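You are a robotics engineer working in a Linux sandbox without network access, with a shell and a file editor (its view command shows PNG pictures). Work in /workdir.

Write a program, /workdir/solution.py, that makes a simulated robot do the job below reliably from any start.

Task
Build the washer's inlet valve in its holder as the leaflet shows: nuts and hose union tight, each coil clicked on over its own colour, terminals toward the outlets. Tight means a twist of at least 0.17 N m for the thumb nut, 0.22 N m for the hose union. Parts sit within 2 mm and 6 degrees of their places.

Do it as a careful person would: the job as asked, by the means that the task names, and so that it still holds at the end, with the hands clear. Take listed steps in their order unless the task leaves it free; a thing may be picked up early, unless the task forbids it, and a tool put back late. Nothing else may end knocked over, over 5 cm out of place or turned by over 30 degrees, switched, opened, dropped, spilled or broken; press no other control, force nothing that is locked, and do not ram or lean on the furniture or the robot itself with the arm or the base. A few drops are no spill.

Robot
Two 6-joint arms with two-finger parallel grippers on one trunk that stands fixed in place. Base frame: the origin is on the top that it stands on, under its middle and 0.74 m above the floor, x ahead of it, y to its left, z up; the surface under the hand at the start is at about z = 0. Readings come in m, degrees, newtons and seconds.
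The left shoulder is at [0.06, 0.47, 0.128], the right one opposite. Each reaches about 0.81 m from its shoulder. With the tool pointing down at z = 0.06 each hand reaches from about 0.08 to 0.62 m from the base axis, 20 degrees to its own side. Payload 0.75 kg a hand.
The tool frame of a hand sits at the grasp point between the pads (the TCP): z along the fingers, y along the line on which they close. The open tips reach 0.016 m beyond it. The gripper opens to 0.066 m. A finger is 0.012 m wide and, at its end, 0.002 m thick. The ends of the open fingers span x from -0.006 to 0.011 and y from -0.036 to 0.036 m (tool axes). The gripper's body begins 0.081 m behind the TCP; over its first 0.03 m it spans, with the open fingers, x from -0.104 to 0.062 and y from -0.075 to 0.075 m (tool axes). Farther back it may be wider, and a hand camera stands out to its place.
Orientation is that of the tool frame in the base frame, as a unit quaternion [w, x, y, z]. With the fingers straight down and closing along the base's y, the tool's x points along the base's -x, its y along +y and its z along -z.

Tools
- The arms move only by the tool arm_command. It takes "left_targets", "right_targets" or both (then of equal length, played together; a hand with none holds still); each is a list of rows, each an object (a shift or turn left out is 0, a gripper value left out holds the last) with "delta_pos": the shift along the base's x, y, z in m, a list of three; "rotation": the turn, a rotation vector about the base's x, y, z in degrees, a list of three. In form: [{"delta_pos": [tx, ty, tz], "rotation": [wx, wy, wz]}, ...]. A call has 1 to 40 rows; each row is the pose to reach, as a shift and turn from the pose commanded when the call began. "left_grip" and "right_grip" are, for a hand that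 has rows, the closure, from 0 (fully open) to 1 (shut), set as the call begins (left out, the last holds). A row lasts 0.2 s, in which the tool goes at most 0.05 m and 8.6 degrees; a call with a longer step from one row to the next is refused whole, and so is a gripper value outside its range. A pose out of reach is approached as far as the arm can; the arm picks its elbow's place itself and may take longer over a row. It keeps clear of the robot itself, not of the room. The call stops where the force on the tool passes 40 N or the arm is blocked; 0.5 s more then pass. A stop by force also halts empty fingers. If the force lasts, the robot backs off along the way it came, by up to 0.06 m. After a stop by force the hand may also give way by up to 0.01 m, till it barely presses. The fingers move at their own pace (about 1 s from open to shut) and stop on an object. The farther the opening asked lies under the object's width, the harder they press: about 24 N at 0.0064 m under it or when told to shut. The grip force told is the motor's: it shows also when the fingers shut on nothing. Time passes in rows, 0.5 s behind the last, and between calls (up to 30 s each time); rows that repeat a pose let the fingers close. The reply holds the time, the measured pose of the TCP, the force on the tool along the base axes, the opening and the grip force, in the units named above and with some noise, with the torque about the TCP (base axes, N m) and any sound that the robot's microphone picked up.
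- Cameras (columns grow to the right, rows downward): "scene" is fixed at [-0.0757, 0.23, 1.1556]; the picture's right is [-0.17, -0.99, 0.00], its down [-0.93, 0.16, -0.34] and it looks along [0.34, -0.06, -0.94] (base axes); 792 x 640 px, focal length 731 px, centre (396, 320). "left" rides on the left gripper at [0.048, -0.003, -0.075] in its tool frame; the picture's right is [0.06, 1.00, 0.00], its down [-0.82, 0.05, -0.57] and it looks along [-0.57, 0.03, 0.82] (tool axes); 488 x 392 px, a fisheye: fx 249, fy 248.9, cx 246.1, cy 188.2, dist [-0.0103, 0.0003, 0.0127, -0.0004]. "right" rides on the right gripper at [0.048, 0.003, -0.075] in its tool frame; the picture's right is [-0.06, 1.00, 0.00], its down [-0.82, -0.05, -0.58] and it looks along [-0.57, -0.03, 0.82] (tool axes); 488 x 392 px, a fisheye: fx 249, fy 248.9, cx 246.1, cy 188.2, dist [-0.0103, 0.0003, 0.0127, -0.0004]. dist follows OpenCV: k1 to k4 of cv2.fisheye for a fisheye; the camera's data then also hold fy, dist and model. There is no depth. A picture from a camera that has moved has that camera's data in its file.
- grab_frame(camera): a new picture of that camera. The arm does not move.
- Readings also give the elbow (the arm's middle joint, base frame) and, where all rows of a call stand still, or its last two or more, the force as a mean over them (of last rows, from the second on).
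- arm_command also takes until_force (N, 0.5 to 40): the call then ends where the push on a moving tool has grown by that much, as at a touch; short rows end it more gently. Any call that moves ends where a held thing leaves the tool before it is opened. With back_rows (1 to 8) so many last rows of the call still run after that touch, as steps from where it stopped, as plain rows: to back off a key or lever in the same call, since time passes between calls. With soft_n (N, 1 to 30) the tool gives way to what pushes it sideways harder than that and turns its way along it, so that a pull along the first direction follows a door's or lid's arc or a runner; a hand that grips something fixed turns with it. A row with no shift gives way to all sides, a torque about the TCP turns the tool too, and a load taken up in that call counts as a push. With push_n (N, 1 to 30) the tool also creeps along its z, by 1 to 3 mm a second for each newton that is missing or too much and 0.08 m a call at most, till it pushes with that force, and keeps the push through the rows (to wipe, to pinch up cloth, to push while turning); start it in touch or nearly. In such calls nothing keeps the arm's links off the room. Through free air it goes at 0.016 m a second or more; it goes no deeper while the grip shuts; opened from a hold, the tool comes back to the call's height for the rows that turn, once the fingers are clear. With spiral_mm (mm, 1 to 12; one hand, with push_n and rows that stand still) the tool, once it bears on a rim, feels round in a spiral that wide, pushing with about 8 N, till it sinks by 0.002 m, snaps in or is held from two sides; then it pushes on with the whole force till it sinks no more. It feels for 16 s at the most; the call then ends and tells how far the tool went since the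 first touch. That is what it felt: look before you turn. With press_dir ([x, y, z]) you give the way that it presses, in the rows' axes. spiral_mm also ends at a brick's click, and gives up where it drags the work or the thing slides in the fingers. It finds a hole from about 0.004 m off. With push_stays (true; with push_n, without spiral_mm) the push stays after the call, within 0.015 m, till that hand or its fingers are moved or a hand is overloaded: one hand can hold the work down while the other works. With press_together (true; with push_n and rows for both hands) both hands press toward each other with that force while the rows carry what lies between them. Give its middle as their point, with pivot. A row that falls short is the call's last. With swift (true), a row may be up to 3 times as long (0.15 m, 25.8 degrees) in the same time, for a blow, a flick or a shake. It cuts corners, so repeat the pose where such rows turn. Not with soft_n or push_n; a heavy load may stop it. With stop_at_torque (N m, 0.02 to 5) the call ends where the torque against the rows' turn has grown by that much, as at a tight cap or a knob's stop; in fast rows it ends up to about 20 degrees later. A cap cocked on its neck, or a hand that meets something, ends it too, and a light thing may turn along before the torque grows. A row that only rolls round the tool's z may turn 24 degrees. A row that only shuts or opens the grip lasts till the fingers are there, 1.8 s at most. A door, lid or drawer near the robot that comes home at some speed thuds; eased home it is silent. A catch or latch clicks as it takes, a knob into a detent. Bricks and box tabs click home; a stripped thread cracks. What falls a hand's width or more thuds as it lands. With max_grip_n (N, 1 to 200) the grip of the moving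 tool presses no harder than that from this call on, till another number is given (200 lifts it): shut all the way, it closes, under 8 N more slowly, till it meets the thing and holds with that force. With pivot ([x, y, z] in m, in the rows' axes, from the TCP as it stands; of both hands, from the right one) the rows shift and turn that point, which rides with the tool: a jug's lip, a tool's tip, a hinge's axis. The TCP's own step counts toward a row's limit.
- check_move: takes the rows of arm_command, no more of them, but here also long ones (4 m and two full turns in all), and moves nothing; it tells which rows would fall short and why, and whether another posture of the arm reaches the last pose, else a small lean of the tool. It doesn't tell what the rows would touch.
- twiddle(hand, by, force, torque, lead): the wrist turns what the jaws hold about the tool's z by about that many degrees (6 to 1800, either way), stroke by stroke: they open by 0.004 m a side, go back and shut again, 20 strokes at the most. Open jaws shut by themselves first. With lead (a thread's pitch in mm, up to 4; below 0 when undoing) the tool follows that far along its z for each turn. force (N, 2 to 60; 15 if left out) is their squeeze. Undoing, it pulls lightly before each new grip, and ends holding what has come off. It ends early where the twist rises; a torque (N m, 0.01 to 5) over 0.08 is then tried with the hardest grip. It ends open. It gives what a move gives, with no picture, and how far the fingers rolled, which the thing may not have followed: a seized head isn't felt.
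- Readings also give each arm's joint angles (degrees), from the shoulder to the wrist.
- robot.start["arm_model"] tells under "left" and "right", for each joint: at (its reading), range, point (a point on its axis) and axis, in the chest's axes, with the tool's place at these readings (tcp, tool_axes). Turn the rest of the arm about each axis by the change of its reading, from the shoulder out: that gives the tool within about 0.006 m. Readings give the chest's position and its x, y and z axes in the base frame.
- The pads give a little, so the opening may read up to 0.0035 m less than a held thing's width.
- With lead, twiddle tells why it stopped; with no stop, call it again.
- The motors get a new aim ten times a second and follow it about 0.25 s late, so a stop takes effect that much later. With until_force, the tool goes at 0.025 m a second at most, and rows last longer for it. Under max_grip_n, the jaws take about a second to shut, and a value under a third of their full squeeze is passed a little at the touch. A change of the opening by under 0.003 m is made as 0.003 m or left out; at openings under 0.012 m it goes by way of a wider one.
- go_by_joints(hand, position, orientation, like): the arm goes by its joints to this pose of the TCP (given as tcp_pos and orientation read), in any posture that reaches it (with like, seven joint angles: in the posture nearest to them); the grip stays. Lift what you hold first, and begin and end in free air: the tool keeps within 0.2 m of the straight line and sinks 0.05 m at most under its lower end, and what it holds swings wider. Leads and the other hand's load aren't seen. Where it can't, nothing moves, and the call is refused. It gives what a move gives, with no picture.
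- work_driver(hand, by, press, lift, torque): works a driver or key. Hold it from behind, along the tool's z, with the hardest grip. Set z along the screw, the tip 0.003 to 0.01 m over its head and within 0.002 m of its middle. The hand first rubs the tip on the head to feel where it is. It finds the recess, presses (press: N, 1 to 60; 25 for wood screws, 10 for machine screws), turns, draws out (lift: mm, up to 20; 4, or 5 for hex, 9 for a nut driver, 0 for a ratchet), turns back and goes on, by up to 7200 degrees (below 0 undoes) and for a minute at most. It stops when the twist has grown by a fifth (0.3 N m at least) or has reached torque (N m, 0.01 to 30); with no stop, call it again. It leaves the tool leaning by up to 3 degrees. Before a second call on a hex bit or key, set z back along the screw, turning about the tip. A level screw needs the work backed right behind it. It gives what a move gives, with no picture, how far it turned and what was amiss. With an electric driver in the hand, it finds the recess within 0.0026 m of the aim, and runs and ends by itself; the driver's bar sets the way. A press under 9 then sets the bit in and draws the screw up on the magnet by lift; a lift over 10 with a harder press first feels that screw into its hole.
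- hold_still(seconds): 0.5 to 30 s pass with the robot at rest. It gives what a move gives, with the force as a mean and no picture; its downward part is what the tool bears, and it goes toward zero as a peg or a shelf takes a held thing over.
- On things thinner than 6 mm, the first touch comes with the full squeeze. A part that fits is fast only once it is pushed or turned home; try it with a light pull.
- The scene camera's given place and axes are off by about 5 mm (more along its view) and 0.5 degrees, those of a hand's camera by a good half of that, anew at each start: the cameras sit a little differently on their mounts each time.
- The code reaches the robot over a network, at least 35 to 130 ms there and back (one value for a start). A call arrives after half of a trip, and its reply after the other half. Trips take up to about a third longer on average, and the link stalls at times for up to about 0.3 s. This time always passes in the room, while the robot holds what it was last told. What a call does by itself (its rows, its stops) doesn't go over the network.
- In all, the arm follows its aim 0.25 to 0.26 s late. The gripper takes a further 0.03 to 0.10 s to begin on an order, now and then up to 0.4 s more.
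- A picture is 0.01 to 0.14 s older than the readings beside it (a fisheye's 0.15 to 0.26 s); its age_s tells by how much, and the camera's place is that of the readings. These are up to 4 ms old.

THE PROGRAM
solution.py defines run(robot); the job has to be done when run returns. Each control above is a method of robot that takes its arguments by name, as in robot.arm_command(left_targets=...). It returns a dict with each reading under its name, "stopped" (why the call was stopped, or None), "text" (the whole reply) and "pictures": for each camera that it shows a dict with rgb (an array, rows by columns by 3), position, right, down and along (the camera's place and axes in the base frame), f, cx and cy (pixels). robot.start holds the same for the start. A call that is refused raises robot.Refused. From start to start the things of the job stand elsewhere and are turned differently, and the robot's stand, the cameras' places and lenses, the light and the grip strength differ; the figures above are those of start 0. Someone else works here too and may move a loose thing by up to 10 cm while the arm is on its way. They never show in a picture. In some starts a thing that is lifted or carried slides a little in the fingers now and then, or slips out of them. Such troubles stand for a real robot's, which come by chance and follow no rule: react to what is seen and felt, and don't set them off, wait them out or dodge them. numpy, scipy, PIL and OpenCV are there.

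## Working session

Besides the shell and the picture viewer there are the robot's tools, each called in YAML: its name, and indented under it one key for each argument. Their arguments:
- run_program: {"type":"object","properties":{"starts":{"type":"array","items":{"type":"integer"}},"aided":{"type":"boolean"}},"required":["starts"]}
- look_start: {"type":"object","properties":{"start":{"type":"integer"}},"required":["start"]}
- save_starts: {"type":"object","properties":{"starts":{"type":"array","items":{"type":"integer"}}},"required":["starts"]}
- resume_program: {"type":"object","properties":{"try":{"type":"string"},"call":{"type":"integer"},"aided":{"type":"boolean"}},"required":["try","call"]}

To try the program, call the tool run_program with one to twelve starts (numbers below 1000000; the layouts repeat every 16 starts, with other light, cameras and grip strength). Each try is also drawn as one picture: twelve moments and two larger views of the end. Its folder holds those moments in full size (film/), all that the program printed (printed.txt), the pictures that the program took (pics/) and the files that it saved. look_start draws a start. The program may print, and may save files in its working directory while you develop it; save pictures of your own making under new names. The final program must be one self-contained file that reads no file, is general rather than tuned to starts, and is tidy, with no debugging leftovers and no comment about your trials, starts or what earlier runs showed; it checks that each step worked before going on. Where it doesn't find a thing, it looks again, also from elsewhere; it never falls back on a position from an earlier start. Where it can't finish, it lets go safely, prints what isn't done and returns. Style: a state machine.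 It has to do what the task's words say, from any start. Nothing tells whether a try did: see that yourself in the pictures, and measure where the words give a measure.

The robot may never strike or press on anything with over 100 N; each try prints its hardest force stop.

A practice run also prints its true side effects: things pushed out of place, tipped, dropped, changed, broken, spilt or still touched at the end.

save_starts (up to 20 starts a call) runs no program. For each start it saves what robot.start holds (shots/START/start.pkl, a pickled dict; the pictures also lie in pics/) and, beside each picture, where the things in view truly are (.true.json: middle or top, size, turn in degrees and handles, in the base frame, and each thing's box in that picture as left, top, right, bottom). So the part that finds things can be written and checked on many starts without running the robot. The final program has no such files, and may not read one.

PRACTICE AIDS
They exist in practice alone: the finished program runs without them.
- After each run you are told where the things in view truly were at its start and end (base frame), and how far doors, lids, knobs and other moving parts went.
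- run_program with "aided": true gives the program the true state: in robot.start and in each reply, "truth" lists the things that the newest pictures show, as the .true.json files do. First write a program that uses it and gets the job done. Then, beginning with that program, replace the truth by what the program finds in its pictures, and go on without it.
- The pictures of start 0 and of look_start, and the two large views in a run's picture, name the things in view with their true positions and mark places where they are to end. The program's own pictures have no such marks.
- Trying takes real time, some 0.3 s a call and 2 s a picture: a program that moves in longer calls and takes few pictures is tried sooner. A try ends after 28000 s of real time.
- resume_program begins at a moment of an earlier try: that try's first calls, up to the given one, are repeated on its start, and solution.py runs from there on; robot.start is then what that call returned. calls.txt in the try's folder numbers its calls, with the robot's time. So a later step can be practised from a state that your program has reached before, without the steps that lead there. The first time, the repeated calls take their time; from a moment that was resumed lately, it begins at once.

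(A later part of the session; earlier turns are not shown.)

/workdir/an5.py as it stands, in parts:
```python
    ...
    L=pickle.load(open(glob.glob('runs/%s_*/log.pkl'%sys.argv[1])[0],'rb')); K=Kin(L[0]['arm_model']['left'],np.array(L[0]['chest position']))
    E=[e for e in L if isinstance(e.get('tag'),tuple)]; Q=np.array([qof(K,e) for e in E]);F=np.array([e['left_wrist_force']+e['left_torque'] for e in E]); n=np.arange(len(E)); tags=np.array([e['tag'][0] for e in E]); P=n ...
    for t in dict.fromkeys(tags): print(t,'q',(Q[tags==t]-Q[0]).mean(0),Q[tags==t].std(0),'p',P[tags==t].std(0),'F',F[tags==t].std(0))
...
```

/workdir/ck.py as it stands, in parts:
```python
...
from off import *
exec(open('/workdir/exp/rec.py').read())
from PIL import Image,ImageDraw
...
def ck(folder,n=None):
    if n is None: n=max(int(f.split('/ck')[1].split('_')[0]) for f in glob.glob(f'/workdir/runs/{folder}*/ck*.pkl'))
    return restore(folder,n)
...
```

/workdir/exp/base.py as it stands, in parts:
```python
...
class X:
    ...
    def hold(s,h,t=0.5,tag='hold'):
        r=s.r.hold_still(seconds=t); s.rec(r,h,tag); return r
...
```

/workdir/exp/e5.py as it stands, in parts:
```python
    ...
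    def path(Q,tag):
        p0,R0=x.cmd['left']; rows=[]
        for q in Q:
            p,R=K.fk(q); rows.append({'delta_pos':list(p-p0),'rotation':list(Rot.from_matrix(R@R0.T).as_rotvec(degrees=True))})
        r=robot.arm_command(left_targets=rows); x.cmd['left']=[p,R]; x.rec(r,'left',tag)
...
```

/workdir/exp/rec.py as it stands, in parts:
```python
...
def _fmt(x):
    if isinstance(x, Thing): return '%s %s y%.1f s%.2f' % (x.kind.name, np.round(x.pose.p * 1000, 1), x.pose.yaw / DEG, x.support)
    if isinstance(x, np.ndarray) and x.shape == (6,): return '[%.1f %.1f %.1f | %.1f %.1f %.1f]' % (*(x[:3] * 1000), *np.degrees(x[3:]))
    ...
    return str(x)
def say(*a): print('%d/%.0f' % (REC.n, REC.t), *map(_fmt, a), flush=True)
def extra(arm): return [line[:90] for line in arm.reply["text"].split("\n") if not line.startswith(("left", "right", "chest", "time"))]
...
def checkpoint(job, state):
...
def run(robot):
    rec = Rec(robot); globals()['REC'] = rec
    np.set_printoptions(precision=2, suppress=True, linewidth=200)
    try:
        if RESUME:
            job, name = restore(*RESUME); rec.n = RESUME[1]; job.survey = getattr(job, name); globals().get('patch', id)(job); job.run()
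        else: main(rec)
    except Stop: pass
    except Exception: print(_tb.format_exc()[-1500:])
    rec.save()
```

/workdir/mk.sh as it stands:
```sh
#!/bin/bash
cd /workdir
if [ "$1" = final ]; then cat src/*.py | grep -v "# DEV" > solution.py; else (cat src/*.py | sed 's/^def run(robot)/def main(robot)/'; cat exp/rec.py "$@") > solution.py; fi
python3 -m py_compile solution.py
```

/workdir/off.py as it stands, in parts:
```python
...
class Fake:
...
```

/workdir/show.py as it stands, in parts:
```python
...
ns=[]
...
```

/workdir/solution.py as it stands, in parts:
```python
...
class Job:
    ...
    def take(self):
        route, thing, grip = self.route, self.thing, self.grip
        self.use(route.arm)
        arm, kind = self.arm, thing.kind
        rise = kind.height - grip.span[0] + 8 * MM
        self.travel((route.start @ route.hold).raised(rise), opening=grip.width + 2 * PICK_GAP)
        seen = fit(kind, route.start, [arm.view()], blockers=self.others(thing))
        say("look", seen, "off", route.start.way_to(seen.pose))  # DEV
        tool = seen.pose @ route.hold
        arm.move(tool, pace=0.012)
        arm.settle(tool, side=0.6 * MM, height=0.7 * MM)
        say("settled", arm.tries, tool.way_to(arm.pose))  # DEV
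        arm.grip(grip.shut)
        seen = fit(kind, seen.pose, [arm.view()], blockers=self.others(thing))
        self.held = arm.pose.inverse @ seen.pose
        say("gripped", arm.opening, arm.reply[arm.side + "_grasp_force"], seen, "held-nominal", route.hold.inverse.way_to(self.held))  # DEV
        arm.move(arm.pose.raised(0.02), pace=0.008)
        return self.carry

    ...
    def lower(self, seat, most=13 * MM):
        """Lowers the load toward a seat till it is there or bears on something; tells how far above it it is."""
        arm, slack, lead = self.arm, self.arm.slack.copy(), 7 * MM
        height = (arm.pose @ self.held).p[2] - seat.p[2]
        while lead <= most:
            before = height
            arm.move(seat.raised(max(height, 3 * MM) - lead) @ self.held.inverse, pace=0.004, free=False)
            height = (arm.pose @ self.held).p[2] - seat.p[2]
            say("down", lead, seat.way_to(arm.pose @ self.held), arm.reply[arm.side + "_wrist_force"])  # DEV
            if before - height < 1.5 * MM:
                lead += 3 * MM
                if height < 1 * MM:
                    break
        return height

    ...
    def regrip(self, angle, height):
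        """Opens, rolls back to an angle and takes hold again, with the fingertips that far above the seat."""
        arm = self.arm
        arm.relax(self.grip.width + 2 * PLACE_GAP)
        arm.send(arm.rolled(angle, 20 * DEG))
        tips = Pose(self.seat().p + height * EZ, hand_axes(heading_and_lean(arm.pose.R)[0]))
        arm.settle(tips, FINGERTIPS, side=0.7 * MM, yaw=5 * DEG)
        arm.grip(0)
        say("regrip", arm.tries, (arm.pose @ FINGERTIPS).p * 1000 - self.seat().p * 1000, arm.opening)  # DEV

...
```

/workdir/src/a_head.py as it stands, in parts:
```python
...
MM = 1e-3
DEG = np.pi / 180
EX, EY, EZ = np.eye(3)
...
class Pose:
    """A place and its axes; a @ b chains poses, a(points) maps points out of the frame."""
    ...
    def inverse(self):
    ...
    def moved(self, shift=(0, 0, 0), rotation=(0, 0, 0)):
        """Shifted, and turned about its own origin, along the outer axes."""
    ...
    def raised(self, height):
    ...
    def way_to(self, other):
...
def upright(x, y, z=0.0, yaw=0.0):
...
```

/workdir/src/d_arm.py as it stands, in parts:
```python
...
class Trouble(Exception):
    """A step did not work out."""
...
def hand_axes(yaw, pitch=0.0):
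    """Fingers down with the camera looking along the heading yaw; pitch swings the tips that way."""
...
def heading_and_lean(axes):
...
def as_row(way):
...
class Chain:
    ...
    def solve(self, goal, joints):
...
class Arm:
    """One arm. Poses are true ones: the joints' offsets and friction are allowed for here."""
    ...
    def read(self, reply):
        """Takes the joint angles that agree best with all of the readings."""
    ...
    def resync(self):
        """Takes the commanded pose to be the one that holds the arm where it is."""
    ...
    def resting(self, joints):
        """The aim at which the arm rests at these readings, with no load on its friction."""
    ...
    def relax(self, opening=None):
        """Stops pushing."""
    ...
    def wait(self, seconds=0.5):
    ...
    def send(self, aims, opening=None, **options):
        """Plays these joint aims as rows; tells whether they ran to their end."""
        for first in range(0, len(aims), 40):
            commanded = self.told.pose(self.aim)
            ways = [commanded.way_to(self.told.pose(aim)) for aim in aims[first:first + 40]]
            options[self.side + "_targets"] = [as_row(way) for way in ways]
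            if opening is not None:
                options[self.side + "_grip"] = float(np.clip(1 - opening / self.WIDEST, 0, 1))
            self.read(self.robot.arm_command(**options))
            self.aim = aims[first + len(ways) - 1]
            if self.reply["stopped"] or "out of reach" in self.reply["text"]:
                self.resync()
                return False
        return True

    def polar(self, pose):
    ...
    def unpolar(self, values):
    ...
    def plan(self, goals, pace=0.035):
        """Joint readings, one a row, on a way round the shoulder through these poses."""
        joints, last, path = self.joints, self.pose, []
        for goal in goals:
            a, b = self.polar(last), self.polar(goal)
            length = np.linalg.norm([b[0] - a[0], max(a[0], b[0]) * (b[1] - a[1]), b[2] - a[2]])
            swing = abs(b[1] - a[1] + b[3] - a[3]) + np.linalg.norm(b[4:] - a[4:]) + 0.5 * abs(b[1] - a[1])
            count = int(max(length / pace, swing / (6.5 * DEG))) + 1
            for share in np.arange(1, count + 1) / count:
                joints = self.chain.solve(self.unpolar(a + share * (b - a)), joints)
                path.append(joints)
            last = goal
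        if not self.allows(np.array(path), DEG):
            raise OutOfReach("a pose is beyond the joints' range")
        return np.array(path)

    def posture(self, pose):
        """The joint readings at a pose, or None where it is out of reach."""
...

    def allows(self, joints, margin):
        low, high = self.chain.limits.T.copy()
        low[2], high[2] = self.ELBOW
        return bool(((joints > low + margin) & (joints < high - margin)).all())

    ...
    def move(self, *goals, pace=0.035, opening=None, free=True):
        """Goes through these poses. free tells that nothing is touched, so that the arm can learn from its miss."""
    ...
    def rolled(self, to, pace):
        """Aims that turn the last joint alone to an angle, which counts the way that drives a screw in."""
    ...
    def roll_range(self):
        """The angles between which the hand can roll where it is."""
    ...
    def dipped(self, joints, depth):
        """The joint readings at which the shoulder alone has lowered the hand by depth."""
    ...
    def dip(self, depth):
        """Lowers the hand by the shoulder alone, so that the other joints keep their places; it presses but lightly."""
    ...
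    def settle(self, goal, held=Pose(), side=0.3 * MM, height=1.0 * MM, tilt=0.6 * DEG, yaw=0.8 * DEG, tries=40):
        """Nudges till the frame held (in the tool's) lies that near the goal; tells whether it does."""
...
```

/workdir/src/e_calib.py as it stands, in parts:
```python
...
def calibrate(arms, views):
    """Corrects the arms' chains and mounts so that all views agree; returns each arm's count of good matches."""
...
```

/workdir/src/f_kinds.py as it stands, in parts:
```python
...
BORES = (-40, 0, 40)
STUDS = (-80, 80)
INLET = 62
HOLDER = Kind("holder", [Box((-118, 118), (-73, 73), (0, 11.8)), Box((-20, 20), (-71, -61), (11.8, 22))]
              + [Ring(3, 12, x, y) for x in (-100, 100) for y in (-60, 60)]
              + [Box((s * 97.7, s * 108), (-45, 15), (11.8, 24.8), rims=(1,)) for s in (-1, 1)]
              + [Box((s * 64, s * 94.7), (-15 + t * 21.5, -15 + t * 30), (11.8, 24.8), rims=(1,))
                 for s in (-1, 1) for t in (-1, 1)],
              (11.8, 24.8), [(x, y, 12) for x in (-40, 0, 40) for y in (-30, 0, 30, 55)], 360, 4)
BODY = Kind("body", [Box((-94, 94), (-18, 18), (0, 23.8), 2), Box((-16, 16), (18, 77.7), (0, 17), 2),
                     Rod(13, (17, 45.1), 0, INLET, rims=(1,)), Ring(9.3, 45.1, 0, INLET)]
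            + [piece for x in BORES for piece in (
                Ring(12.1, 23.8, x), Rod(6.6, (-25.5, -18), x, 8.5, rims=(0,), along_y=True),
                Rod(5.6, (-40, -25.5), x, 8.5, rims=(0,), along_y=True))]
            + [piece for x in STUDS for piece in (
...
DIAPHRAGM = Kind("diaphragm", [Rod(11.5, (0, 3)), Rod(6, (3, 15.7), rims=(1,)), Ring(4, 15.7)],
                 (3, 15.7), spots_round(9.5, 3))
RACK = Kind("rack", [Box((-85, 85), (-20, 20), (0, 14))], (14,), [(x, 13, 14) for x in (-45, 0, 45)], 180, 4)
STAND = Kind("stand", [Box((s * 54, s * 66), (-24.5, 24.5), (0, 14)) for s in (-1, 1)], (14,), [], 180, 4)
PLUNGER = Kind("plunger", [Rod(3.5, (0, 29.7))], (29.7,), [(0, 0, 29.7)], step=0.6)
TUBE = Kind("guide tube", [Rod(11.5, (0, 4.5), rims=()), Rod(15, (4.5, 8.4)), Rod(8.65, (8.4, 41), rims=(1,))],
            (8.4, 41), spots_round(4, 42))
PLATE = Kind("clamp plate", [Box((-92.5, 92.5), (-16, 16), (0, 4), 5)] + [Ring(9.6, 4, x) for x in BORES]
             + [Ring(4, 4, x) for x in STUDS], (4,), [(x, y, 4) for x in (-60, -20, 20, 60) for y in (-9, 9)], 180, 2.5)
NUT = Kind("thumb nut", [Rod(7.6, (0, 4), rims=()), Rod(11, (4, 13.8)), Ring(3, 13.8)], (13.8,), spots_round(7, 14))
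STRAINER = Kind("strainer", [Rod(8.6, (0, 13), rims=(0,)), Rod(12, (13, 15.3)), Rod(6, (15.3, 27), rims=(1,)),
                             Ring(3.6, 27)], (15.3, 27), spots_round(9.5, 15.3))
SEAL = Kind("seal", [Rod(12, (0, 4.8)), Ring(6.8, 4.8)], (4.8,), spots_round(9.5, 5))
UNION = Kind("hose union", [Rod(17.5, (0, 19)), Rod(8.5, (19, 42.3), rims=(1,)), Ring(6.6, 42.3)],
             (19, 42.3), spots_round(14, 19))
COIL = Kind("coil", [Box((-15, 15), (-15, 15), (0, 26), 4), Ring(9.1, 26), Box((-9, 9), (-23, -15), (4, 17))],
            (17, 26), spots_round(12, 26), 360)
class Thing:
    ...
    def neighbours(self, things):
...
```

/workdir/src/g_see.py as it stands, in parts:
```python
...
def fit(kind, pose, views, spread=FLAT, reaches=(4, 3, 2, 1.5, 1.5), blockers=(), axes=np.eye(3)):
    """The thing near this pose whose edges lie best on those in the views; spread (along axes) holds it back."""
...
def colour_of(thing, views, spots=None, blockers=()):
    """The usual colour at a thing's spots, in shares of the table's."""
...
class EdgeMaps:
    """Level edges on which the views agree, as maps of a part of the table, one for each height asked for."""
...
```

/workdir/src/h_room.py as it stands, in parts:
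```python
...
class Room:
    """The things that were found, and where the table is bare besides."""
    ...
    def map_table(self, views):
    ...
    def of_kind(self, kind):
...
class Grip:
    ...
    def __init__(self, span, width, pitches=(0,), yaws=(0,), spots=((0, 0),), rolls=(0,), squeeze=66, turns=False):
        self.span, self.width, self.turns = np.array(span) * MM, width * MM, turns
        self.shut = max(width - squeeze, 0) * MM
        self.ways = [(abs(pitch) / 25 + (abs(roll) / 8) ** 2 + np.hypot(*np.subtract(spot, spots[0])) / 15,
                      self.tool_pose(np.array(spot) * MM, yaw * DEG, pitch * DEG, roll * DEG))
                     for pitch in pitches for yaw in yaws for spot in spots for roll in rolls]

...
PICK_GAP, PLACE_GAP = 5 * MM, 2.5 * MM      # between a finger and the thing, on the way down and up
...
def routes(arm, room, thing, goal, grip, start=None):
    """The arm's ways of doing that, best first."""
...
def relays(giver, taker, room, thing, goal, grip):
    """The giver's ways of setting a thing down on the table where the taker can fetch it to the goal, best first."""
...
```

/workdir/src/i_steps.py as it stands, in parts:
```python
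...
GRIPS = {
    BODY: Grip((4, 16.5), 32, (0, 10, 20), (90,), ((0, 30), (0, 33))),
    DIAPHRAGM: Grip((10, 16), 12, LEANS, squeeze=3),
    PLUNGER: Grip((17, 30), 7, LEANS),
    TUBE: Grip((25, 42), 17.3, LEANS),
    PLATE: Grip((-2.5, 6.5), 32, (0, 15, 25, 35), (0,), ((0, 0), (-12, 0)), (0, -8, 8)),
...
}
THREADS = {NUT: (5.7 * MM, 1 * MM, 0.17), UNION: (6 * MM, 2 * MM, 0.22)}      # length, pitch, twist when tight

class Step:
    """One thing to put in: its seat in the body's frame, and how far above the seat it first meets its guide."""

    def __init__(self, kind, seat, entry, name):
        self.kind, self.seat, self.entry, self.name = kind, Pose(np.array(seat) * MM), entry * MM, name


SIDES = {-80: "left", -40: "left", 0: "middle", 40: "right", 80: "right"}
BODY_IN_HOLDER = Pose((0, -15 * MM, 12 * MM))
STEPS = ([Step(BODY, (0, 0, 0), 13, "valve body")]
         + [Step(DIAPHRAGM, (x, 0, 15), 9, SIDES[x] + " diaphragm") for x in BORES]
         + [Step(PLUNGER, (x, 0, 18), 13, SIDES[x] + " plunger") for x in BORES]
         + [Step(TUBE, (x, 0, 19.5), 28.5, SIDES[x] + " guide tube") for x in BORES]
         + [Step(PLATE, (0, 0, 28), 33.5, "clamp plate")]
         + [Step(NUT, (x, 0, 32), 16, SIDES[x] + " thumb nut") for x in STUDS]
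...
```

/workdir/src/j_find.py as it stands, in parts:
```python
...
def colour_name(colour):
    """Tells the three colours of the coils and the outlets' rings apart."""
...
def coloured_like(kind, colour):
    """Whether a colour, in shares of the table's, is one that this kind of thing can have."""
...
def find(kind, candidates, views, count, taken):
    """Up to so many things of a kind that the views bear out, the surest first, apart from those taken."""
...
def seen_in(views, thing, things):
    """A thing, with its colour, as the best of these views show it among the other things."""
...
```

```bash
cd /workdir && cp src/k_job.py v/k_job_old.py && cat > src/k_job.py <<'E'


# ---------------------------------------------------------------- the job

# Poses round each shoulder: radius, azimuth, height, heading from the azimuth, pitch.
SURVEY = {
    "left": [(.45, -60, .14, 0, -20), (.5, -60, .14, -120, -20), (.4, -60, .14, -40, -20), (.4, -60, .1, 80, -20),
             (.5, -75, .14, 80, -20), (.45, -70, .08, 40, 0), (.3, -75, .14, -120, -20), (.3, -80, .09, 0, 25),
             (.25, -90, .14, 40, -20), (.2, -105, .14, 40, -20), (.25, -60, .09, -60, 0), (.35, -45, .1, 40, 25),
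             (.3, -45, .14, -40, -20), (.25, -30, .14, -80, -20), (.25, -15, .14, -120, -20),
             (.25, -15, .14, -80, -20), (.25, -15, .14, 120, -20), (.25, -30, .14, 120, -20)],
    "right": [(.45, 45, .14, 40, -20), (.5, 45, .1, 40, -20), (.5, 30, .1, 40, -20), (.4, 30, .09, 40, 25),
              (.45, 30, .1, 0, -20), (.45, 45, .1, 0, -20), (.5, 45, .1, -40, -20), (.5, 45, .14, -120, -20),
              (.55, 60, .09, 0, 25), (.5, 75, .14, -80, -20), (.45, 75, .14, -120, -20), (.3, 75, .14, -120, -20),
              (.2, 75, .14, -80, -20), (.25, 75, .14, 0, -20), (.32, 80, .14, 0, -20), (.35, 55, .09, 60, 0),
              (.3, 35, .12, -40, 0)]}
PARK = {"left": (.24, -35, .2, 0, 0), "right": (.24, 20, .2, 0, 0)}
TABLE = np.array([(-0.03, -0.45), (0.66, 0.54)])
STOCK = ((HOLDER, 1, 0), (BODY, 1, 0), (PLATE, 1, 14), (RACK, 1, 0), (SEAL, 1, 22), (COIL, 3, 0), (UNION, 1, 0),
         (NUT, 2, 0), (TUBE, 3, 0), (DIAPHRAGM, 3, 0), (STRAINER, 1, 0), (PLUNGER, 3, 5))   # count, height (mm)
RACK_HOLES = [Pose((side * x * MM, 0, 5 * MM)) for x in (-15.3, 24.7, 64.7) for side in (-1, 1)]
FINGERTIPS = Pose(16.5 * MM * EZ)
IN_HAND = np.array([1.5 * MM, 0.2 * MM, 2 * MM, 0.3 * DEG, 3 * DEG, 0.3 * DEG])     # along the tool's axes
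IN_POCKET = np.array([1 * MM, 1 * MM, 0.1 * MM, 0.03 * DEG, 0.03 * DEG, 0.5 * DEG])
IN_SEAT = np.array([1 * MM, 1 * MM, 3 * MM, 1 * DEG, 1 * DEG, 3 * DEG])


def round_shoulder(arm, radius, azimuth, z, heading, pitch):
    place = arm.shoulder[:2] + radius * np.array([np.cos(azimuth * DEG), np.sin(azimuth * DEG)])
    return Pose(np.r_[place, z], hand_axes((azimuth + heading) * DEG, pitch * DEG))


class Job:
    """A state machine: each state is a method that returns the next one, or raises Trouble."""

    PATIENCE = 8        # troubles that one step may meet

    def __init__(self, robot):
        self.robot = robot
        self.arms = [Arm(robot, side) for side in ("left", "right")]
        self.arm = self.arms[0]             # the one that works; the other is parked
        self.room, self.built, self.todo = Room(), [], list(STEPS)
        self.calibration_views, self.surveys, self.troubles = [], 0, 0
        self.thing = self.held = None       # the thing being put in, and its pose in the tool's frame

    def run(self):
        state = self.begin
        while state:
            checkpoint(self, state)  # DEV
            try:
                state = state()
            except (Trouble, self.robot.Refused) as trouble:
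                print("%s: %s" % (self.todo[0].name if self.todo else "end", trouble))
                self.troubles += 1
                state = self.after_trouble(state)

    def after_trouble(self, state):
        if state == self.finish:
            return None
        if state == self.give_up:
            return self.finish
        if self.troubles > self.PATIENCE:
            return self.give_up
        return state if state in (self.screw, self.survey) else self.recover

    # ------------------------------------------------------------ moving about

    def use(self, arm):
        if arm is not self.arm:
            self.park()
            arm.read(self.arm.reply)
            self.arm = arm

    def park(self):
        self.travel(round_shoulder(self.arm, *PARK[self.arm.side]))

    @property
    def skyline(self):
        """The height of the tallest thing."""
        return max([0.05] + [thing.top for thing in self.built])

    @property
    def hang(self):
        """How far the hand or its load reaches under the TCP."""
        return max(20 * MM, -(self.arm.pose.R @ self.held.p)[2]) if self.held else 20 * MM

    def travel(self, goal, opening=None):
        """Goes to a pose over the top of everything."""
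        arm, height = self.arm, self.skyline + 28 * MM + self.hang
        arm.move(*arm.way_up(arm.pose, height), *arm.way_up(goal, height)[::-1], goal, opening=opening)

    def rise(self, top):
        """Draws the hand and its load slowly up till they are clear of that height."""
        self.arm.move(*self.arm.way_up(self.arm.pose, top + 6 * MM + self.hang), pace=0.008)

    def look_from(self, places):
        """Views from those of these poses round the shoulder that the arm can take."""
        arm, views = self.arm, []
        for radius, azimuth, z, heading, pitch in places:
            pose = round_shoulder(arm, radius, azimuth, max(z, self.skyline + 0.05) if self.built else z, heading, pitch)
            if arm.posture(pose) is not None:
                (arm.move if views else self.travel)(pose, opening=arm.WIDEST)
                views.append(arm.view())
        return views

    def look_round(self, point, spread):
        """Views of a place from four sides."""
        arm = self.arm
        radius, azimuth = np.clip(arm.radius(point), 0.2 + spread, 0.5 - spread), arm.azimuth(point)
        return self.look_from([(radius + spread * out, (azimuth + spread * side / radius) / DEG, 0.12, heading, -20)
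                               for out, side, heading in ((0, 1, -100), (-1, 0, -30), (1, 0, 30), (0, -1, 100))])

    # ------------------------------------------------------------ finding the things

    def begin(self):
        self.arm = self.arms[1]
        self.use(self.arms[0])
        return self.survey

    def survey(self):
        """Looks all over the table, from other places each time; the first views also calibrate the arms."""
        change = np.array([-0.01, 4, 0, 12, 0]) * (0, 1, -1)[self.surveys % 3]
        self.surveys += 1
        views = []
        for arm in sorted(self.arms, key=lambda arm: arm is not self.arm):
            self.use(arm)
            views += self.look_from(SURVEY[arm.side] + change)
        if not self.room.things:
            self.calibration_views += views
            if min(calibrate(self.arms, self.calibration_views)) < 150:
                raise Trouble("the hands' views of the table do not agree")
        complete = self.take_stock(views, TABLE)
        self.room.map_table(views)
        return self.choose if complete or self.surveys > 1 else self.survey

    def search(self):
        """Looks for a thing round the place where it was last."""
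        if self.thing is None:
            return self.survey
        place, self.thing = self.thing.pose.p, None
        self.use(min(self.arms, key=lambda arm: arm.radius(place) - 0.05 * (arm is self.arm)))
        views = self.look_round(place, 0.06)
        return self.choose if self.take_stock(views, place[:2] + [[-0.17], [0.17]], place) else self.survey

    def take_stock(self, views, window, middle=None):
        """Forgets the loose things that the views no longer show, adds the missing ones; tells whether all are known."""
        room, maps = self.room, EdgeMaps(views, *window)
        for thing in list(room.things):
            if thing not in self.built and thing.kind not in (HOLDER, STAND) and (
                    middle is None or np.linalg.norm(thing.pose.p - middle) < 0.08):
                room.things.remove(thing)
                seen = seen_in(views, thing, room.things)
                if seen.support > 0.38 and coloured_like(seen.kind, seen.colour):
                    room.things.append(seen)
                else: say("forgot", seen)  # DEV
        for kind, count, usual in STOCK:
            for z in (usual, 0, 12) if self.surveys > 1 or middle is not None else (usual,):
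                missing = count - len(room.of_kind(kind))
                if missing and kind is PLUNGER and z == usual:
                    candidates = [(0, rack.pose @ hole) for rack in room.of_kind(RACK) for hole in RACK_HOLES]
                elif missing:
                    candidates = maps.candidates(kind, z * MM, missing + (2 if kind.period else 8))
                found = find(kind, candidates, views, missing, room.things) if missing else []
                room.things += found + [Thing(STAND, plate.pose.raised(-z * MM)) for plate in found if kind is PLATE and z == usual]
                if found: say("found", *found)  # DEV
        return all(len(room.of_kind(kind)) == count for kind, count, _ in STOCK)

    # ------------------------------------------------------------ fetching

    def choose(self):
        """Picks the thing for the next step, the arm and the way to hold it."""
        if not self.todo:
            return self.finish
        self.step = step = self.todo[0]
        self.grip = grip = GRIPS[step.kind]
        loose = [thing for thing in self.room.of_kind(step.kind) if thing not in self.built
                 and (step.kind is not COIL or colour_name(thing.colour) == self.ring_colour())]
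        if not loose or not self.room.of_kind(HOLDER):
            raise Trouble("not found")
        goal = self.seat()
        self.thing = thing = min(loose, key=lambda thing: np.linalg.norm(thing.pose.p - goal.p))
        found = [route for arm in self.arms for route in routes(arm, self.room, thing, goal, grip)]
        if not any(route.cost < grip.detour for route in found):
            giver, taker = sorted(self.arms, key=lambda arm: arm.radius(goal.p), reverse=True)
            found += relays(giver, taker, self.room, thing, goal, grip)
        if not found:
            raise Trouble("no hand can bring it from where it is")
        self.route = min(found, key=lambda route: route.cost + route.relay)
        self.turned = goal.inverse @ self.route.goal
        say("==", step.name, self.route.arm.side, self.route.cost, "relay" * self.route.relay, "r", self.route.arm.radius(self.route.start.p), self.route.arm.radius(self.route.goal.p), "lean", heading_and_lean(self.route.hold.R)[1][:2] / DEG)  # DEV
        return self.take

    def ring_colour(self):
        body = self.built[0]
        spots = self.step.seat([(x * MM, -22 * MM, 0) for x in (-1.5, 0, 1.5)]) * (1, 1, 0) + 15.2 * MM * EZ
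        return colour_name(colour_of(body, self.body_views, spots))

    def seat(self):
        if self.step.kind is BODY:
            return self.room.of_kind(HOLDER)[0].pose @ BODY_IN_HOLDER
        return self.built[0].pose @ self.step.seat

    def holding(self):
        grip = self.grip
        return max(grip.shut + 0.8 * MM, grip.width - 5 * MM) < self.arm.opening < grip.width + 2 * MM

    def take(self):
        route, thing, grip = self.route, self.thing, self.grip
        self.use(route.arm)
        arm, kind, blockers = self.arm, thing.kind, thing.neighbours(self.room.things)
        self.travel((route.start @ route.hold).raised(kind.height - grip.span[0] + 8 * MM), grip.width + 2 * PICK_GAP)
        seen = fit(kind, route.start, [arm.view()], blockers=blockers)
        say("look", seen, route.start.way_to(seen.pose))  # DEV
        if seen.support < 0.33:
            raise Trouble("it is no longer where it was")
        thing.pose = seen.pose
        tool = seen.pose @ route.hold
        arm.move(tool, pace=0.012)
        arm.settle(tool, side=0.6 * MM, height=0.7 * MM, tries=20)
        arm.grip(grip.shut)
        if not self.holding():
            raise Trouble("the fingers did not get it")
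        gripped = fit(kind, seen.pose, [arm.view()], blockers=blockers)
        if gripped.support > 0.4 and not grip.soft:
            self.held = arm.pose.inverse @ gripped.pose
        else:
            self.held = arm.pose.inverse @ seen.pose
            self.held.p[1] = route.hold.inverse.p[1]
        say("gripped", arm.tries, arm.opening, arm.reply[arm.side + "_grasp_force"], gripped.support, route.hold.inverse.way_to(self.held))  # DEV
        arm.move(arm.pose.raised(0.02), pace=0.008)
        return self.carry

    def look_at_load(self):
        """Makes sure that the load is still there, and follows it where it has slid; gives the view."""
        view, kind = self.arm.view(), self.thing.kind
        if not self.holding():
            raise Trouble("it slipped out of the fingers")
        pose = view.tool @ self.held
        seen = max((fit(kind, pose.raised(-slide * MM), [view], IN_HAND, axes=view.tool.R) for slide in (0, 3, 6)),
                   key=lambda thing: thing.support)
        slid = self.held.way_to(view.tool.inverse @ seen.pose)
        say("in hand", seen.support, self.arm.opening, slid)  # DEV
        if seen.support > 0.35 and np.abs(slid[[0, 2, 4]] / (1.2 * MM, 2 * MM, 2.5 * DEG)).max() > 1:
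            self.held = view.tool.inverse @ seen.pose
            say("SLID")  # DEV
        return view

    def carry(self):
        arm, route = self.arm, self.route
        self.look_at_load()  # DEV
        if route.relay:
            self.travel(route.goal.raised(10 * MM) @ self.held.inverse)
            self.look_at_load()
            return self.set_down
        self.travel((self.seat() @ self.turned).raised(self.step.entry + 10 * MM) @ self.held.inverse)
        view = self.look_at_load()
        if self.built:
            body, load = self.built[0], Thing(self.thing.kind, view.tool @ self.held)
            seen = fit(BODY, body.pose, [view], IN_POCKET, (2, 1.5, 1.5), [load] + self.built[1:])
            say("body", seen.support, body.pose.way_to(seen.pose))  # DEV
            if seen.support > 0.25:
                body.pose = seen.pose
        return self.put_in

    # ------------------------------------------------------------ putting in

    def lower(self, seat, most=13 * MM):
        """Lowers the load toward a seat till it is there or bears on something; tells how far above it it is."""
        arm, lead = self.arm, 7 * MM
        height = (arm.pose @ self.held).p[2] - seat.p[2]
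        while lead <= most:
            before = height
            arm.move(seat.raised(max(height, 3 * MM) - lead) @ self.held.inverse, pace=0.004, free=False)
            height = (arm.pose @ self.held).p[2] - seat.p[2]
            if before - height < 1.5 * MM:
                lead += 3 * MM
                if height < 1 * MM:
                    break
        say("down", lead, seat.way_to(arm.pose @ self.held), arm.reply[arm.side + "_wrist_force"])  # DEV
        return height

    def release(self):
        arm = self.arm
        top = max(self.skyline, (arm.pose @ self.held).p[2] + self.thing.kind.height) if self.held else self.skyline
        arm.relax()
        arm.grip(max(self.grip.width + 2 * PLACE_GAP, arm.opening))
        self.held = None
        self.rise(top)

    def set_down(self):
        """Leaves the load on the table, for the other hand."""
        thing, goal = self.thing, self.route.goal
        self.lower(goal, 10 * MM)
        self.release()
        seen = fit(thing.kind, goal, [self.arm.view()], reaches=(8, 6, 4, 3, 2, 1.5))
        say("relayed", seen, goal.way_to(seen.pose))  # DEV
        thing.pose = seen.pose
        if seen.support < 0.33:
            raise Trouble("it is not where it was set down")
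        return self.choose

    def put_in(self):
        arm, step = self.arm, self.step
        seat = self.seat() @ self.turned
        aim = seat.moved(1.2 * MM * self.feeler() @ hand_axes(heading_and_lean(arm.pose.R)[0]).T)
        inside = arm.chain.solve(aim.raised(step.entry - 1 * MM) @ self.held.inverse, arm.joints)
        hover = arm.chain.pose(arm.dipped(inside, -3 * MM)) @ self.held
        arm.move(hover @ self.held.inverse, pace=0.005)
        arm.settle(hover, self.held, side=0.35 * MM, yaw=(0.3 if step.kind.period else 3) * DEG)
        say("hover", arm.tries, seat.way_to(arm.pose @ self.held))  # DEV
        arm.dip((arm.pose @ self.held).p[2] - seat.p[2] - step.entry + 4 * MM)
        say("dip", seat.way_to(arm.pose @ self.held), arm.reply[arm.side + "_wrist_force"])  # DEV
        if self.lower(aim.raised(step.rest), 10 * MM if step.rest else 13 * MM) > 4 * MM:
            raise Trouble("it does not go in")
        return self.screw if step.kind in THREADS else self.press if step.kind is COIL else self.let_go

    def feeler(self):
        """The way in which to aim off, in the tool's frame, after so many troubles."""
        return ([0 * EX] * 2 + [EX, -EX, EY, -EY, 2 * EX, -2 * EX, 0 * EX])[self.troubles]

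    def regrip(self, angle, height):
        """Opens, rolls back to an angle and takes hold again, with the fingertips that far above the seat."""
        arm = self.arm
        arm.relax(self.grip.width + 2 * PLACE_GAP)
        self.held = None
        arm.send(arm.rolled(angle, 20 * DEG))
        tips = Pose(self.seat().p + height * EZ, hand_axes(heading_and_lean(arm.pose.R)[0]))
        arm.settle(tips, FINGERTIPS, side=0.7 * MM, yaw=5 * DEG, tries=20)
        arm.grip(0)
        say("regrip", arm.tries, (arm.pose @ FINGERTIPS).p * 1000 - self.seat().p * 1000, arm.opening)  # DEV
        if not self.holding():
            raise Trouble("the fingers did not get it")

    def screw(self):
        """Turns a nut or the union down stroke by stroke, till a fresh grip meets the twist that it needs."""
        arm, lowest, rise = self.arm, self.grip.span[0], self.step.rest
        pitch, tight = THREADS[self.thing.kind]
        first, last = arm.roll_range()
        self.regrip(first, lowest + rise)
        for _ in range(int(2 * np.pi * (rise / pitch + 5) / (last - first))):
            before = arm.joints[5]
            free = arm.send(arm.rolled(last, 12 * DEG), stop_at_torque=0.6 * tight)
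            rise = max(rise - pitch * abs(arm.joints[5] - before) / (2 * np.pi), 0)
            say("stroke", free, (arm.joints[5] - before) / DEG, (arm.pose @ FINGERTIPS).p * 1000 - self.seat().p * 1000, arm.opening, arm.reply[arm.side + "_torque"], extra(arm))  # DEV
            self.regrip(first, lowest + rise)
            if not free and not arm.send(arm.rolled(first + 32 * DEG, 4 * DEG), stop_at_torque=tight + 0.03):
                say("tight", (arm.chain.screw * arm.joints[5] - first) / DEG, arm.reply[arm.side + "_torque"], extra(arm))  # DEV
                self.regrip(first, lowest + rise)
                arm.send(arm.rolled(first + 24 * DEG, 4 * DEG), stop_at_torque=1.5 * tight)
                say("tighter", (arm.chain.screw * arm.joints[5] - first) / DEG, arm.reply[arm.side + "_torque"], extra(arm))  # DEV
                return self.let_go
        raise Trouble("it does not come tight")

    def press(self):
        arm = self.arm
        row = as_row(np.zeros(6))
        arm.read(self.robot.arm_command(**{arm.side + "_targets": [row] * 15}, push_n=25))
        say("press", self.seat().way_to(arm.pose @ self.held), arm.reply[arm.side + "_wrist_force"], extra(arm))  # DEV
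        arm.wait(1)
        say("after", self.seat().way_to(arm.pose @ self.held), arm.reply[arm.side + "_wrist_force"], extra(arm))  # DEV
        arm.resync()
        return self.let_go

    def let_go(self):
        self.thing.pose = self.seat() @ self.turned
        self.release()
        return self.check

    def check(self):
        """Looks whether the thing sits in its seat; from more sides where one view leaves a doubt."""
        arm, thing, seat = self.arm, self.thing, self.thing.pose
        arm.grip(0.05)
        views = [arm.view()]
        for more in (thing.kind is BODY, True):
            if more:
                views += self.look_round(seat.p, 0.04)
            seen = fit(thing.kind, seat, views, IN_SEAT, blockers=thing.neighbours(self.room.things))
            off = seat.way_to(seen.pose)
            say("placed", seen.support, off)  # DEV
            if seen.support > 0.27 and np.hypot(*off[:2]) < 2.5 * MM and abs(off[2]) < 2.5 * MM:
                break
        else:
            raise Trouble("it does not sit in its seat")
        if thing.kind is BODY:
            thing.pose, self.body_views = fit(BODY, seat, views, blockers=self.room.of_kind(HOLDER)).pose, views
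        self.built.append(thing)
        self.todo.pop(0)
        self.thing, self.troubles = None, 0
        return self.choose

    # ------------------------------------------------------------ when things go wrong, and the end

    def recover(self):
        """Comes up from where the hand is; goes on with its load, or looks for the thing again."""
        arm = self.arm
        if self.held and self.holding():
            self.rise((arm.pose @ self.held).p[2] + self.step.entry)
            return self.carry
        if self.held:
            self.thing.pose = upright(*(arm.pose @ self.held).p[:2])
        if self.thing:
            self.release()
        return self.search

    def give_up(self):
        """Takes a load back to where it came from."""
        if self.held and self.holding():
            self.rise(self.skyline)
            self.travel(self.route.start.raised(20 * MM) @ self.held.inverse)
            self.lower(self.route.start, 10 * MM)
        if self.thing:
            self.release()
        return self.finish

    def finish(self):
        print("Not done: " + ", ".join(step.name for step in self.todo) if self.todo else "The valve is built.")
        self.park()
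        return None
E
python3 - <<'E'
s=open('/workdir/src/d_arm.py').read()
s=s.replace('''                path.append(joints)
            last = goal
''','''                path.append(joints)
            path += [joints] * (goal is not goals[-1])      # a pause keeps the arm from cutting the corner
            last = goal
''')
s=s.replace('''    def allows(self''','''    def way_up(self, pose, height):
        """Poses from this one up to a height: straight up as far as the arm reaches, then drawing in."""
        place, way = self.polar(pose), []
        for z in np.linspace(place[2], max(height, place[2]), 7)[1:]:
            below, place = place, np.r_[place[:2], z, place[3:]]
            for _ in range(int((z - below[2]) / (3 * MM))):
                if self.posture(self.unpolar(place)) is None:
                    place[0] += 3 * MM * np.sign(0.4 - place[0])
            if place[0] != below[0] and not way:
                way.append(below)
        return [self.unpolar(values) for values in way + [place]]

    def allows(self''')
open('/workdir/src/d_arm.py','w').write(s)
s=open('/workdir/src/h_room.py').read()
s=s.replace('''        self.shut = max(width - squeeze, 0) * MM
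''','''        self.shut, self.soft = max(width - squeeze, 0) * MM, squeeze < width
        self.detour = 6 if len(pitches) > 1 else 2.5        # the cost beyond which the other hand's help is weighed
''')
open('/workdir/src/h_room.py','w').write(s)
s=open('/workdir/src/i_steps.py').read()
s=s.replace('''THREADS = {NUT: (5.7 * MM, 1 * MM, 0.17), UNION: (6 * MM, 2 * MM, 0.22)}      # length, pitch, twist when tight''','''THREADS = {NUT: (1 * MM, 0.17), UNION: (2 * MM, 0.22)}      # pitch, and twist when tight''')
s=s.replace('''    """One thing to put in: its seat in the body's frame, and how far above the seat it first meets its guide."""

    def __init__(self, kind, seat, entry, name):
        self.kind, self.seat, self.entry, self.name = kind, Pose(np.array(seat) * MM), entry * MM, name
''','''    """One thing to put in. Its seat is in the body's frame; it meets its guide at entry above the seat, and comes to
    rest on its thread or catch at rest above it."""

    def __init__(self, name, kind, seat, entry, rest=0.0):
        self.name, self.kind, self.seat = name, kind, Pose(np.array(seat) * MM)
        self.entry, self.rest = entry * MM, rest * MM
''')
a=s.index('STEPS = (')
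s=s[:a]+'''STEPS = ([Step("valve body", BODY, (0, 0, 0), 13)]
         + [Step(SIDES[x] + " diaphragm", DIAPHRAGM, (x, 0, 15), 9) for x in BORES]
         + [Step(SIDES[x] + " plunger", PLUNGER, (x, 0, 18), 13) for x in BORES]
         + [Step(SIDES[x] + " guide tube", TUBE, (x, 0, 19.5), 28.5) for x in BORES]
         + [Step("clamp plate", PLATE, (0, 0, 28), 33.5)]
         + [Step(SIDES[x] + " thumb nut", NUT, (x, 0, 32), 16, 5.7) for x in STUDS]
         + [Step("strainer", STRAINER, (0, INLET, 32), 13), Step("seal", SEAL, (0, INLET, 47.3), 12.5),
            Step("hose union", UNION, (0, INLET, 36), 17, 6)]
         + [Step(SIDES[x] + " coil", COIL, (x, 0, 32), 29.5, 2) for x in (0, -40, 40)])
'''
open('/workdir/src/i_steps.py','w').write(s)
s=open('/workdir/exp/rec.py').read()
s=s.replace("job.survey = getattr(job, name)","job.begin = getattr(job, name)")
open('/workdir/exp/rec.py','w').write(s)
E
cat > t7.py <<'E'
from ck import *
job,name=ck('023_start17',904); _,log=load('023_start17')
for a in job.arms:
    side=a.side; keep=a.joints; c=None
    for e in log:
        if e['n']>904: break
        if e['call']=='arm_command' and side+'_targets' in e['args']:
            rows=e['args'][side+'_targets']; a.read(e['reply'])
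            if e['reply']['stopped']: a.resync(); c=a.told.pose(a.aim); continue
            if c is not None: c=c.moved(rows[-1]['delta_pos'],np.radians(rows[-1]['rotation']))
    q=a.told.solve(c,a.joints); print(side,[round(float(x),5) for x in q],np.degrees(q-a.resting(a.joints)))
print(job.arm.side,[ (t.kind.name,getattr(t,'colour',None)) for t in job.room.things if t.kind is COIL], len(job.built[0].views))
E
OMP_NUM_THREADS=1 python3 t7.py
```

```text
left [0.84362, 0.68714, 0.9414, 0.16183, 1.74149, 0.5197] [-0.2  -0.17 -0.67  0.41  0.03 -0.83]
right [0.3508, -0.38342, 2.00669, 0.015, 1.59452, 0.05057] [ 0.17  0.61 -0.73 -0.37  0.44  0.4 ]
left [('coil', array([2.5 , 1.73, 0.67])), ('coil', array([2.06, 0.35, 0.26])), ('coil', array([0.96, 1.4 , 0.64]))] 6
```

```bash
cd /workdir && sed -i "s/        if RESUME:/        if RESUME and robot.start['time_s'] > 1:/" exp/rec.py && cat > exp/x.py <<'E'
RESUME=('023_start17',904)
def patch(job):
    for arm,q in zip(job.arms,([0.84362, 0.68714, 0.9414, 0.16183, 1.74149, 0.5197],[0.3508, -0.38342, 2.00669, 0.015, 1.59452, 0.05057])):
        arm.aim=np.array(q); arm.extra=np.zeros(6)
    job.body_views=job.built[0].views; job.troubles=0; job.surveys=1; job.calibration_views=[]; job.held=job.thing=None
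    st=job.room.of_kind(STAND)[0]; st.pose=st.pose.raised(-.014); job.built[-1].pose=job.built[-1].pose.raised(-.001)
E
./mk.sh exp/x.py
```

```text
(no output)
```

resume_program:
  try: "023_start17"
  call: 904

```text
start 17: the program ran to its end; ended at 1572 s after 67 calls; force stops 0; side effects: none; picture: runs/024_start17/film.png
truly, at the start (base frame, m): valve body middle [0.459, 0.303, 0.024], turned -87.0 degrees; diaphragm middle [0.278, 0.252, 0.008], turned -128.0 degrees; plunger middle [0.124, -0.069, 0.02], turned -84.0 degrees; guide tube middle [0.363, 0.253, 0.021], turned -96.0 degrees; diaphragm middle [0.207, 0.215, 0.008], turned -105.0 degrees; plunger middle [0.128, -0.109, 0.02], turned -84.0 degrees; guide tube middle [0.352, 0.307, 0.021], turned -86.0 degrees; diaphragm middle [0.146, 0.367, 0.008], turned -70.0 degrees; plunger middle [0.133, -0.148, 0.02], turned -84.0 degrees; guide tube middle [0.338, 0.386, 0.021], turned -91.0 degrees; clamp plate middle [0.491, -0.103, 0.016], turned -88.0 degrees; inlet strainer middle [0.215, 0.439, 0.014], turned -122.0 degrees; seal ring middle [0.138, -0.195, 0.025], turned -84.0 degrees; red coil middle [0.277, -0.262, 0.013], turned -107.0 degrees; yellow coil middle [0.284, -0.09, 0.013], turned -109.0 degrees; green coil middle [0.233, -0.17, 0.013], turned -69.0 degrees
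truly, at the end (base frame, m): valve body middle [0.31, 0.081, 0.036], turned -90.0 degrees; guide tube middle [0.29, 0.121, 0.052], turned -68.0 degrees; guide tube middle [0.29, 0.081, 0.052], turned -87.0 degrees; guide tube middle [0.29, 0.041, 0.052], turned -102.0 degrees; clamp plate middle [0.291, 0.081, 0.042], turned -90.0 degrees; inlet strainer middle [0.352, 0.081, 0.058], turned -126.0 degrees; seal ring middle [0.353, 0.082, 0.07], turned -137.0 degrees; red coil middle [0.277, -0.262, 0.013], turned -107.0 degrees; yellow coil middle [0.284, -0.09, 0.013], turned -109.0 degrees; green coil middle [0.233, -0.17, 0.013], turned -69.0 degrees; thumb nut middle [0.291, 0.161, 0.052], turned 28.0 degrees; thumb nut middle [0.291, 0.001, 0.052], turned 109.0 degrees; hose union middle [0.369, -0.221, 0.021], turned -126.0 degrees; plunger block middle [0.131, -0.132, 0.013], turned -84.0 degrees; plate rest middle [0.488, -0.103, 0.007], turned -88.0 degrees
904/0 == seal right 2.87  r 0.29 0.63 lean [  0. -25.]
908/1464 look seal [ 149.8 -194.9   21.9] y120.0 s0.59 [0.3 0.2 -0.1 | -0.0 -0.0 -0.0]
915/1472 gripped 3 0.0227 5.40 0.48 [0.6 0.0 0.6 | -0.1 0.3 0.4]
918/1475 in hand 0.37 0.0227 [0.5 0.1 2.7 | 0.0 1.0 -0.0]
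918/1475 SLID
921/1482 in hand 0.42 0.0227 [0.0 0.1 0.0 | 0.0 0.4 -0.0]
921/1482 body 0.52 [-0.0 0.4 -0.0 | 0.0 -0.0 -0.3]
929/1492 hover 7 [0.4 0.4 15.1 | 0.3 -0.2 0.4]
931/1496 dip [-0.0 -0.8 9.6 | -0.4 0.1 0.5] [-0.4, -1.1, 0.5]
937/1507 down 0.016 [2.0 3.3 0.9 | 1.3 -0.7 -0.0] [-1.1, -3.5, 4.4]
943/1514 placed 0.19 [0.1 0.0 -0.7 | 0.1 -0.2 -0.0]
955/1537 placed 0.25 [0.1 -0.1 -0.4 | -0.0 -0.0 0.0]
seal: it does not sit in its seat
971/1572 forgot seal [363.1  81.1  59.4] y59.6 s0.38
Traceback (most recent call last):
  File "solution.py", line 1662, in run
    job, name = restore(*RESUME); rec.n = RESUME[1]; job.begin = getattr(job, name); globals().get('patch', id)(job); job.run()
                                                                                                                      ~~~~~~~^^
  File "solution.py", line 1227, in run
    state = state()
  File "solution.py", line 1482, in put_in
    inside = arm.chain.solve(aim.raised(step.entry - 1 * MM) @ self.held.inverse, arm.joints)
                                                               ^^^^^^^^^^^^^^^^^
AttributeError: 'NoneType' object has no attribute 'inverse'
```

```bash
cd /workdir && python3 show.py 024 C 908 915 918 921 943 946 949 952 955 962; python3 - <<'E'
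from ck import *
job,name=ck('024_start17',921); _,log=load('024_start17'); a=job.arm; seat=job.seat()@job.turned
for e in log:
    if 921<e['n']<=942:
        a.read(e['reply']); print(e['n'],e['call'],_fmt(seat.way_to(a.pose@job.held)) if '_fmt' in globals() else seat.way_to(a.pose@job.held)*1000,a.opening,e['reply']['right_grasp_force'],e['reply']['right_wrist_force'],extra(a))
E
```

```text
922 arm_command [-0.64  1.08 15.37  4.42 -6.02  7.82] 0.0227 5.3 [-1.6, -2.0, -0.3] []
923 arm_command [ 0.25 -0.59 12.71  0.61 -4.87  7.08] 0.0227 5.9 [-1.4, -2.2, -0.6] []
924 arm_command [ 0.77  0.29 13.48  4.79 -6.87  6.68] 0.0227 5.6 [2.4, 3.2, 0.9] []
925 arm_command [-0.01  0.91 13.67  7.7  -3.08  6.38] 0.0227 6.0 [-1.1, -1.7, -1.6] []
926 arm_command [ 0.01  0.81 13.75  8.05 -2.13  7.  ] 0.0227 5.4 [-1.0, 0.7, -1.2] []
927 arm_command [ 0.17 -0.58 15.95 -0.26 -1.66  7.17] 0.0227 5.5 [-3.1, -4.9, -2.1] []
928 arm_command [ 1.01  1.02 16.69  7.68 -6.4   7.67] 0.0227 6.0 [1.7, 2.9, 0.3] []
929 arm_command [ 0.38  0.38 15.13  5.47 -4.33  7.55] 0.0227 5.2 [1.2, 2.6, 0.1] []
930 arm_command [ 0.45  0.35 12.27  1.75 -2.5   7.54] 0.0227 5.7 [1.3, 1.3, 1.9] []
931 arm_command [-0.   -0.78  9.65 -7.64  0.91  7.88] 0.0227 5.3 [-0.4, -1.1, 0.5] []
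932 arm_command [ 1.03  1.09  5.4   6.82 -5.02 -0.82] 0.0227 6.0 [-1.0, -2.5, 1.5] []
933 arm_command [ 1.41  1.88  3.69 13.98 -6.77 -1.44] 0.0229 6.1 [-1.6, -3.5, 3.6] []
934 arm_command [ 1.44  1.77  3.59 12.96 -7.68  1.08] 0.0229 6.3 [1.7, 1.7, 4.5] []
935 arm_command [ 1.51  2.7   2.87 18.72 -9.45 -0.61] 0.0229 6.4 [-1.0, -4.3, 3.3] []
936 arm_command [  2.02   3.17   0.94  20.46 -12.44   0.15] 0.0229 6.5 [0.5, 1.5, 7.1] []
937 arm_command [  2.01   3.28   0.94  21.94 -12.19  -0.62] 0.0229 6.7 [-1.1, -3.5, 4.4] []
938 arm_command [  1.8    3.03   0.91  19.78 -11.13  -0.55] 0.0229 7.2 [0.3, 3.0, 0.9] []
939 arm_command [  1.79   3.03   0.82  19.88 -10.77  -1.63] 0.0289 0.1 [0.8, 2.4, 0.4] []
940 arm_command [ 1.21  2.09 10.21  8.15 -5.2   1.29] 0.0289 0.0 [0.4, 1.7, -1.9] []
941 arm_command [ 1.21  2.1  10.41  8.17 -5.61  1.73] 0.0499 0.0 [3.0, 2.8, -1.2] []
942 hold_still [ 1.21  2.21 10.62  8.84 -5.55  1.63] 0.0499 0.0 [1.2, 3.3, -0.2] []
```

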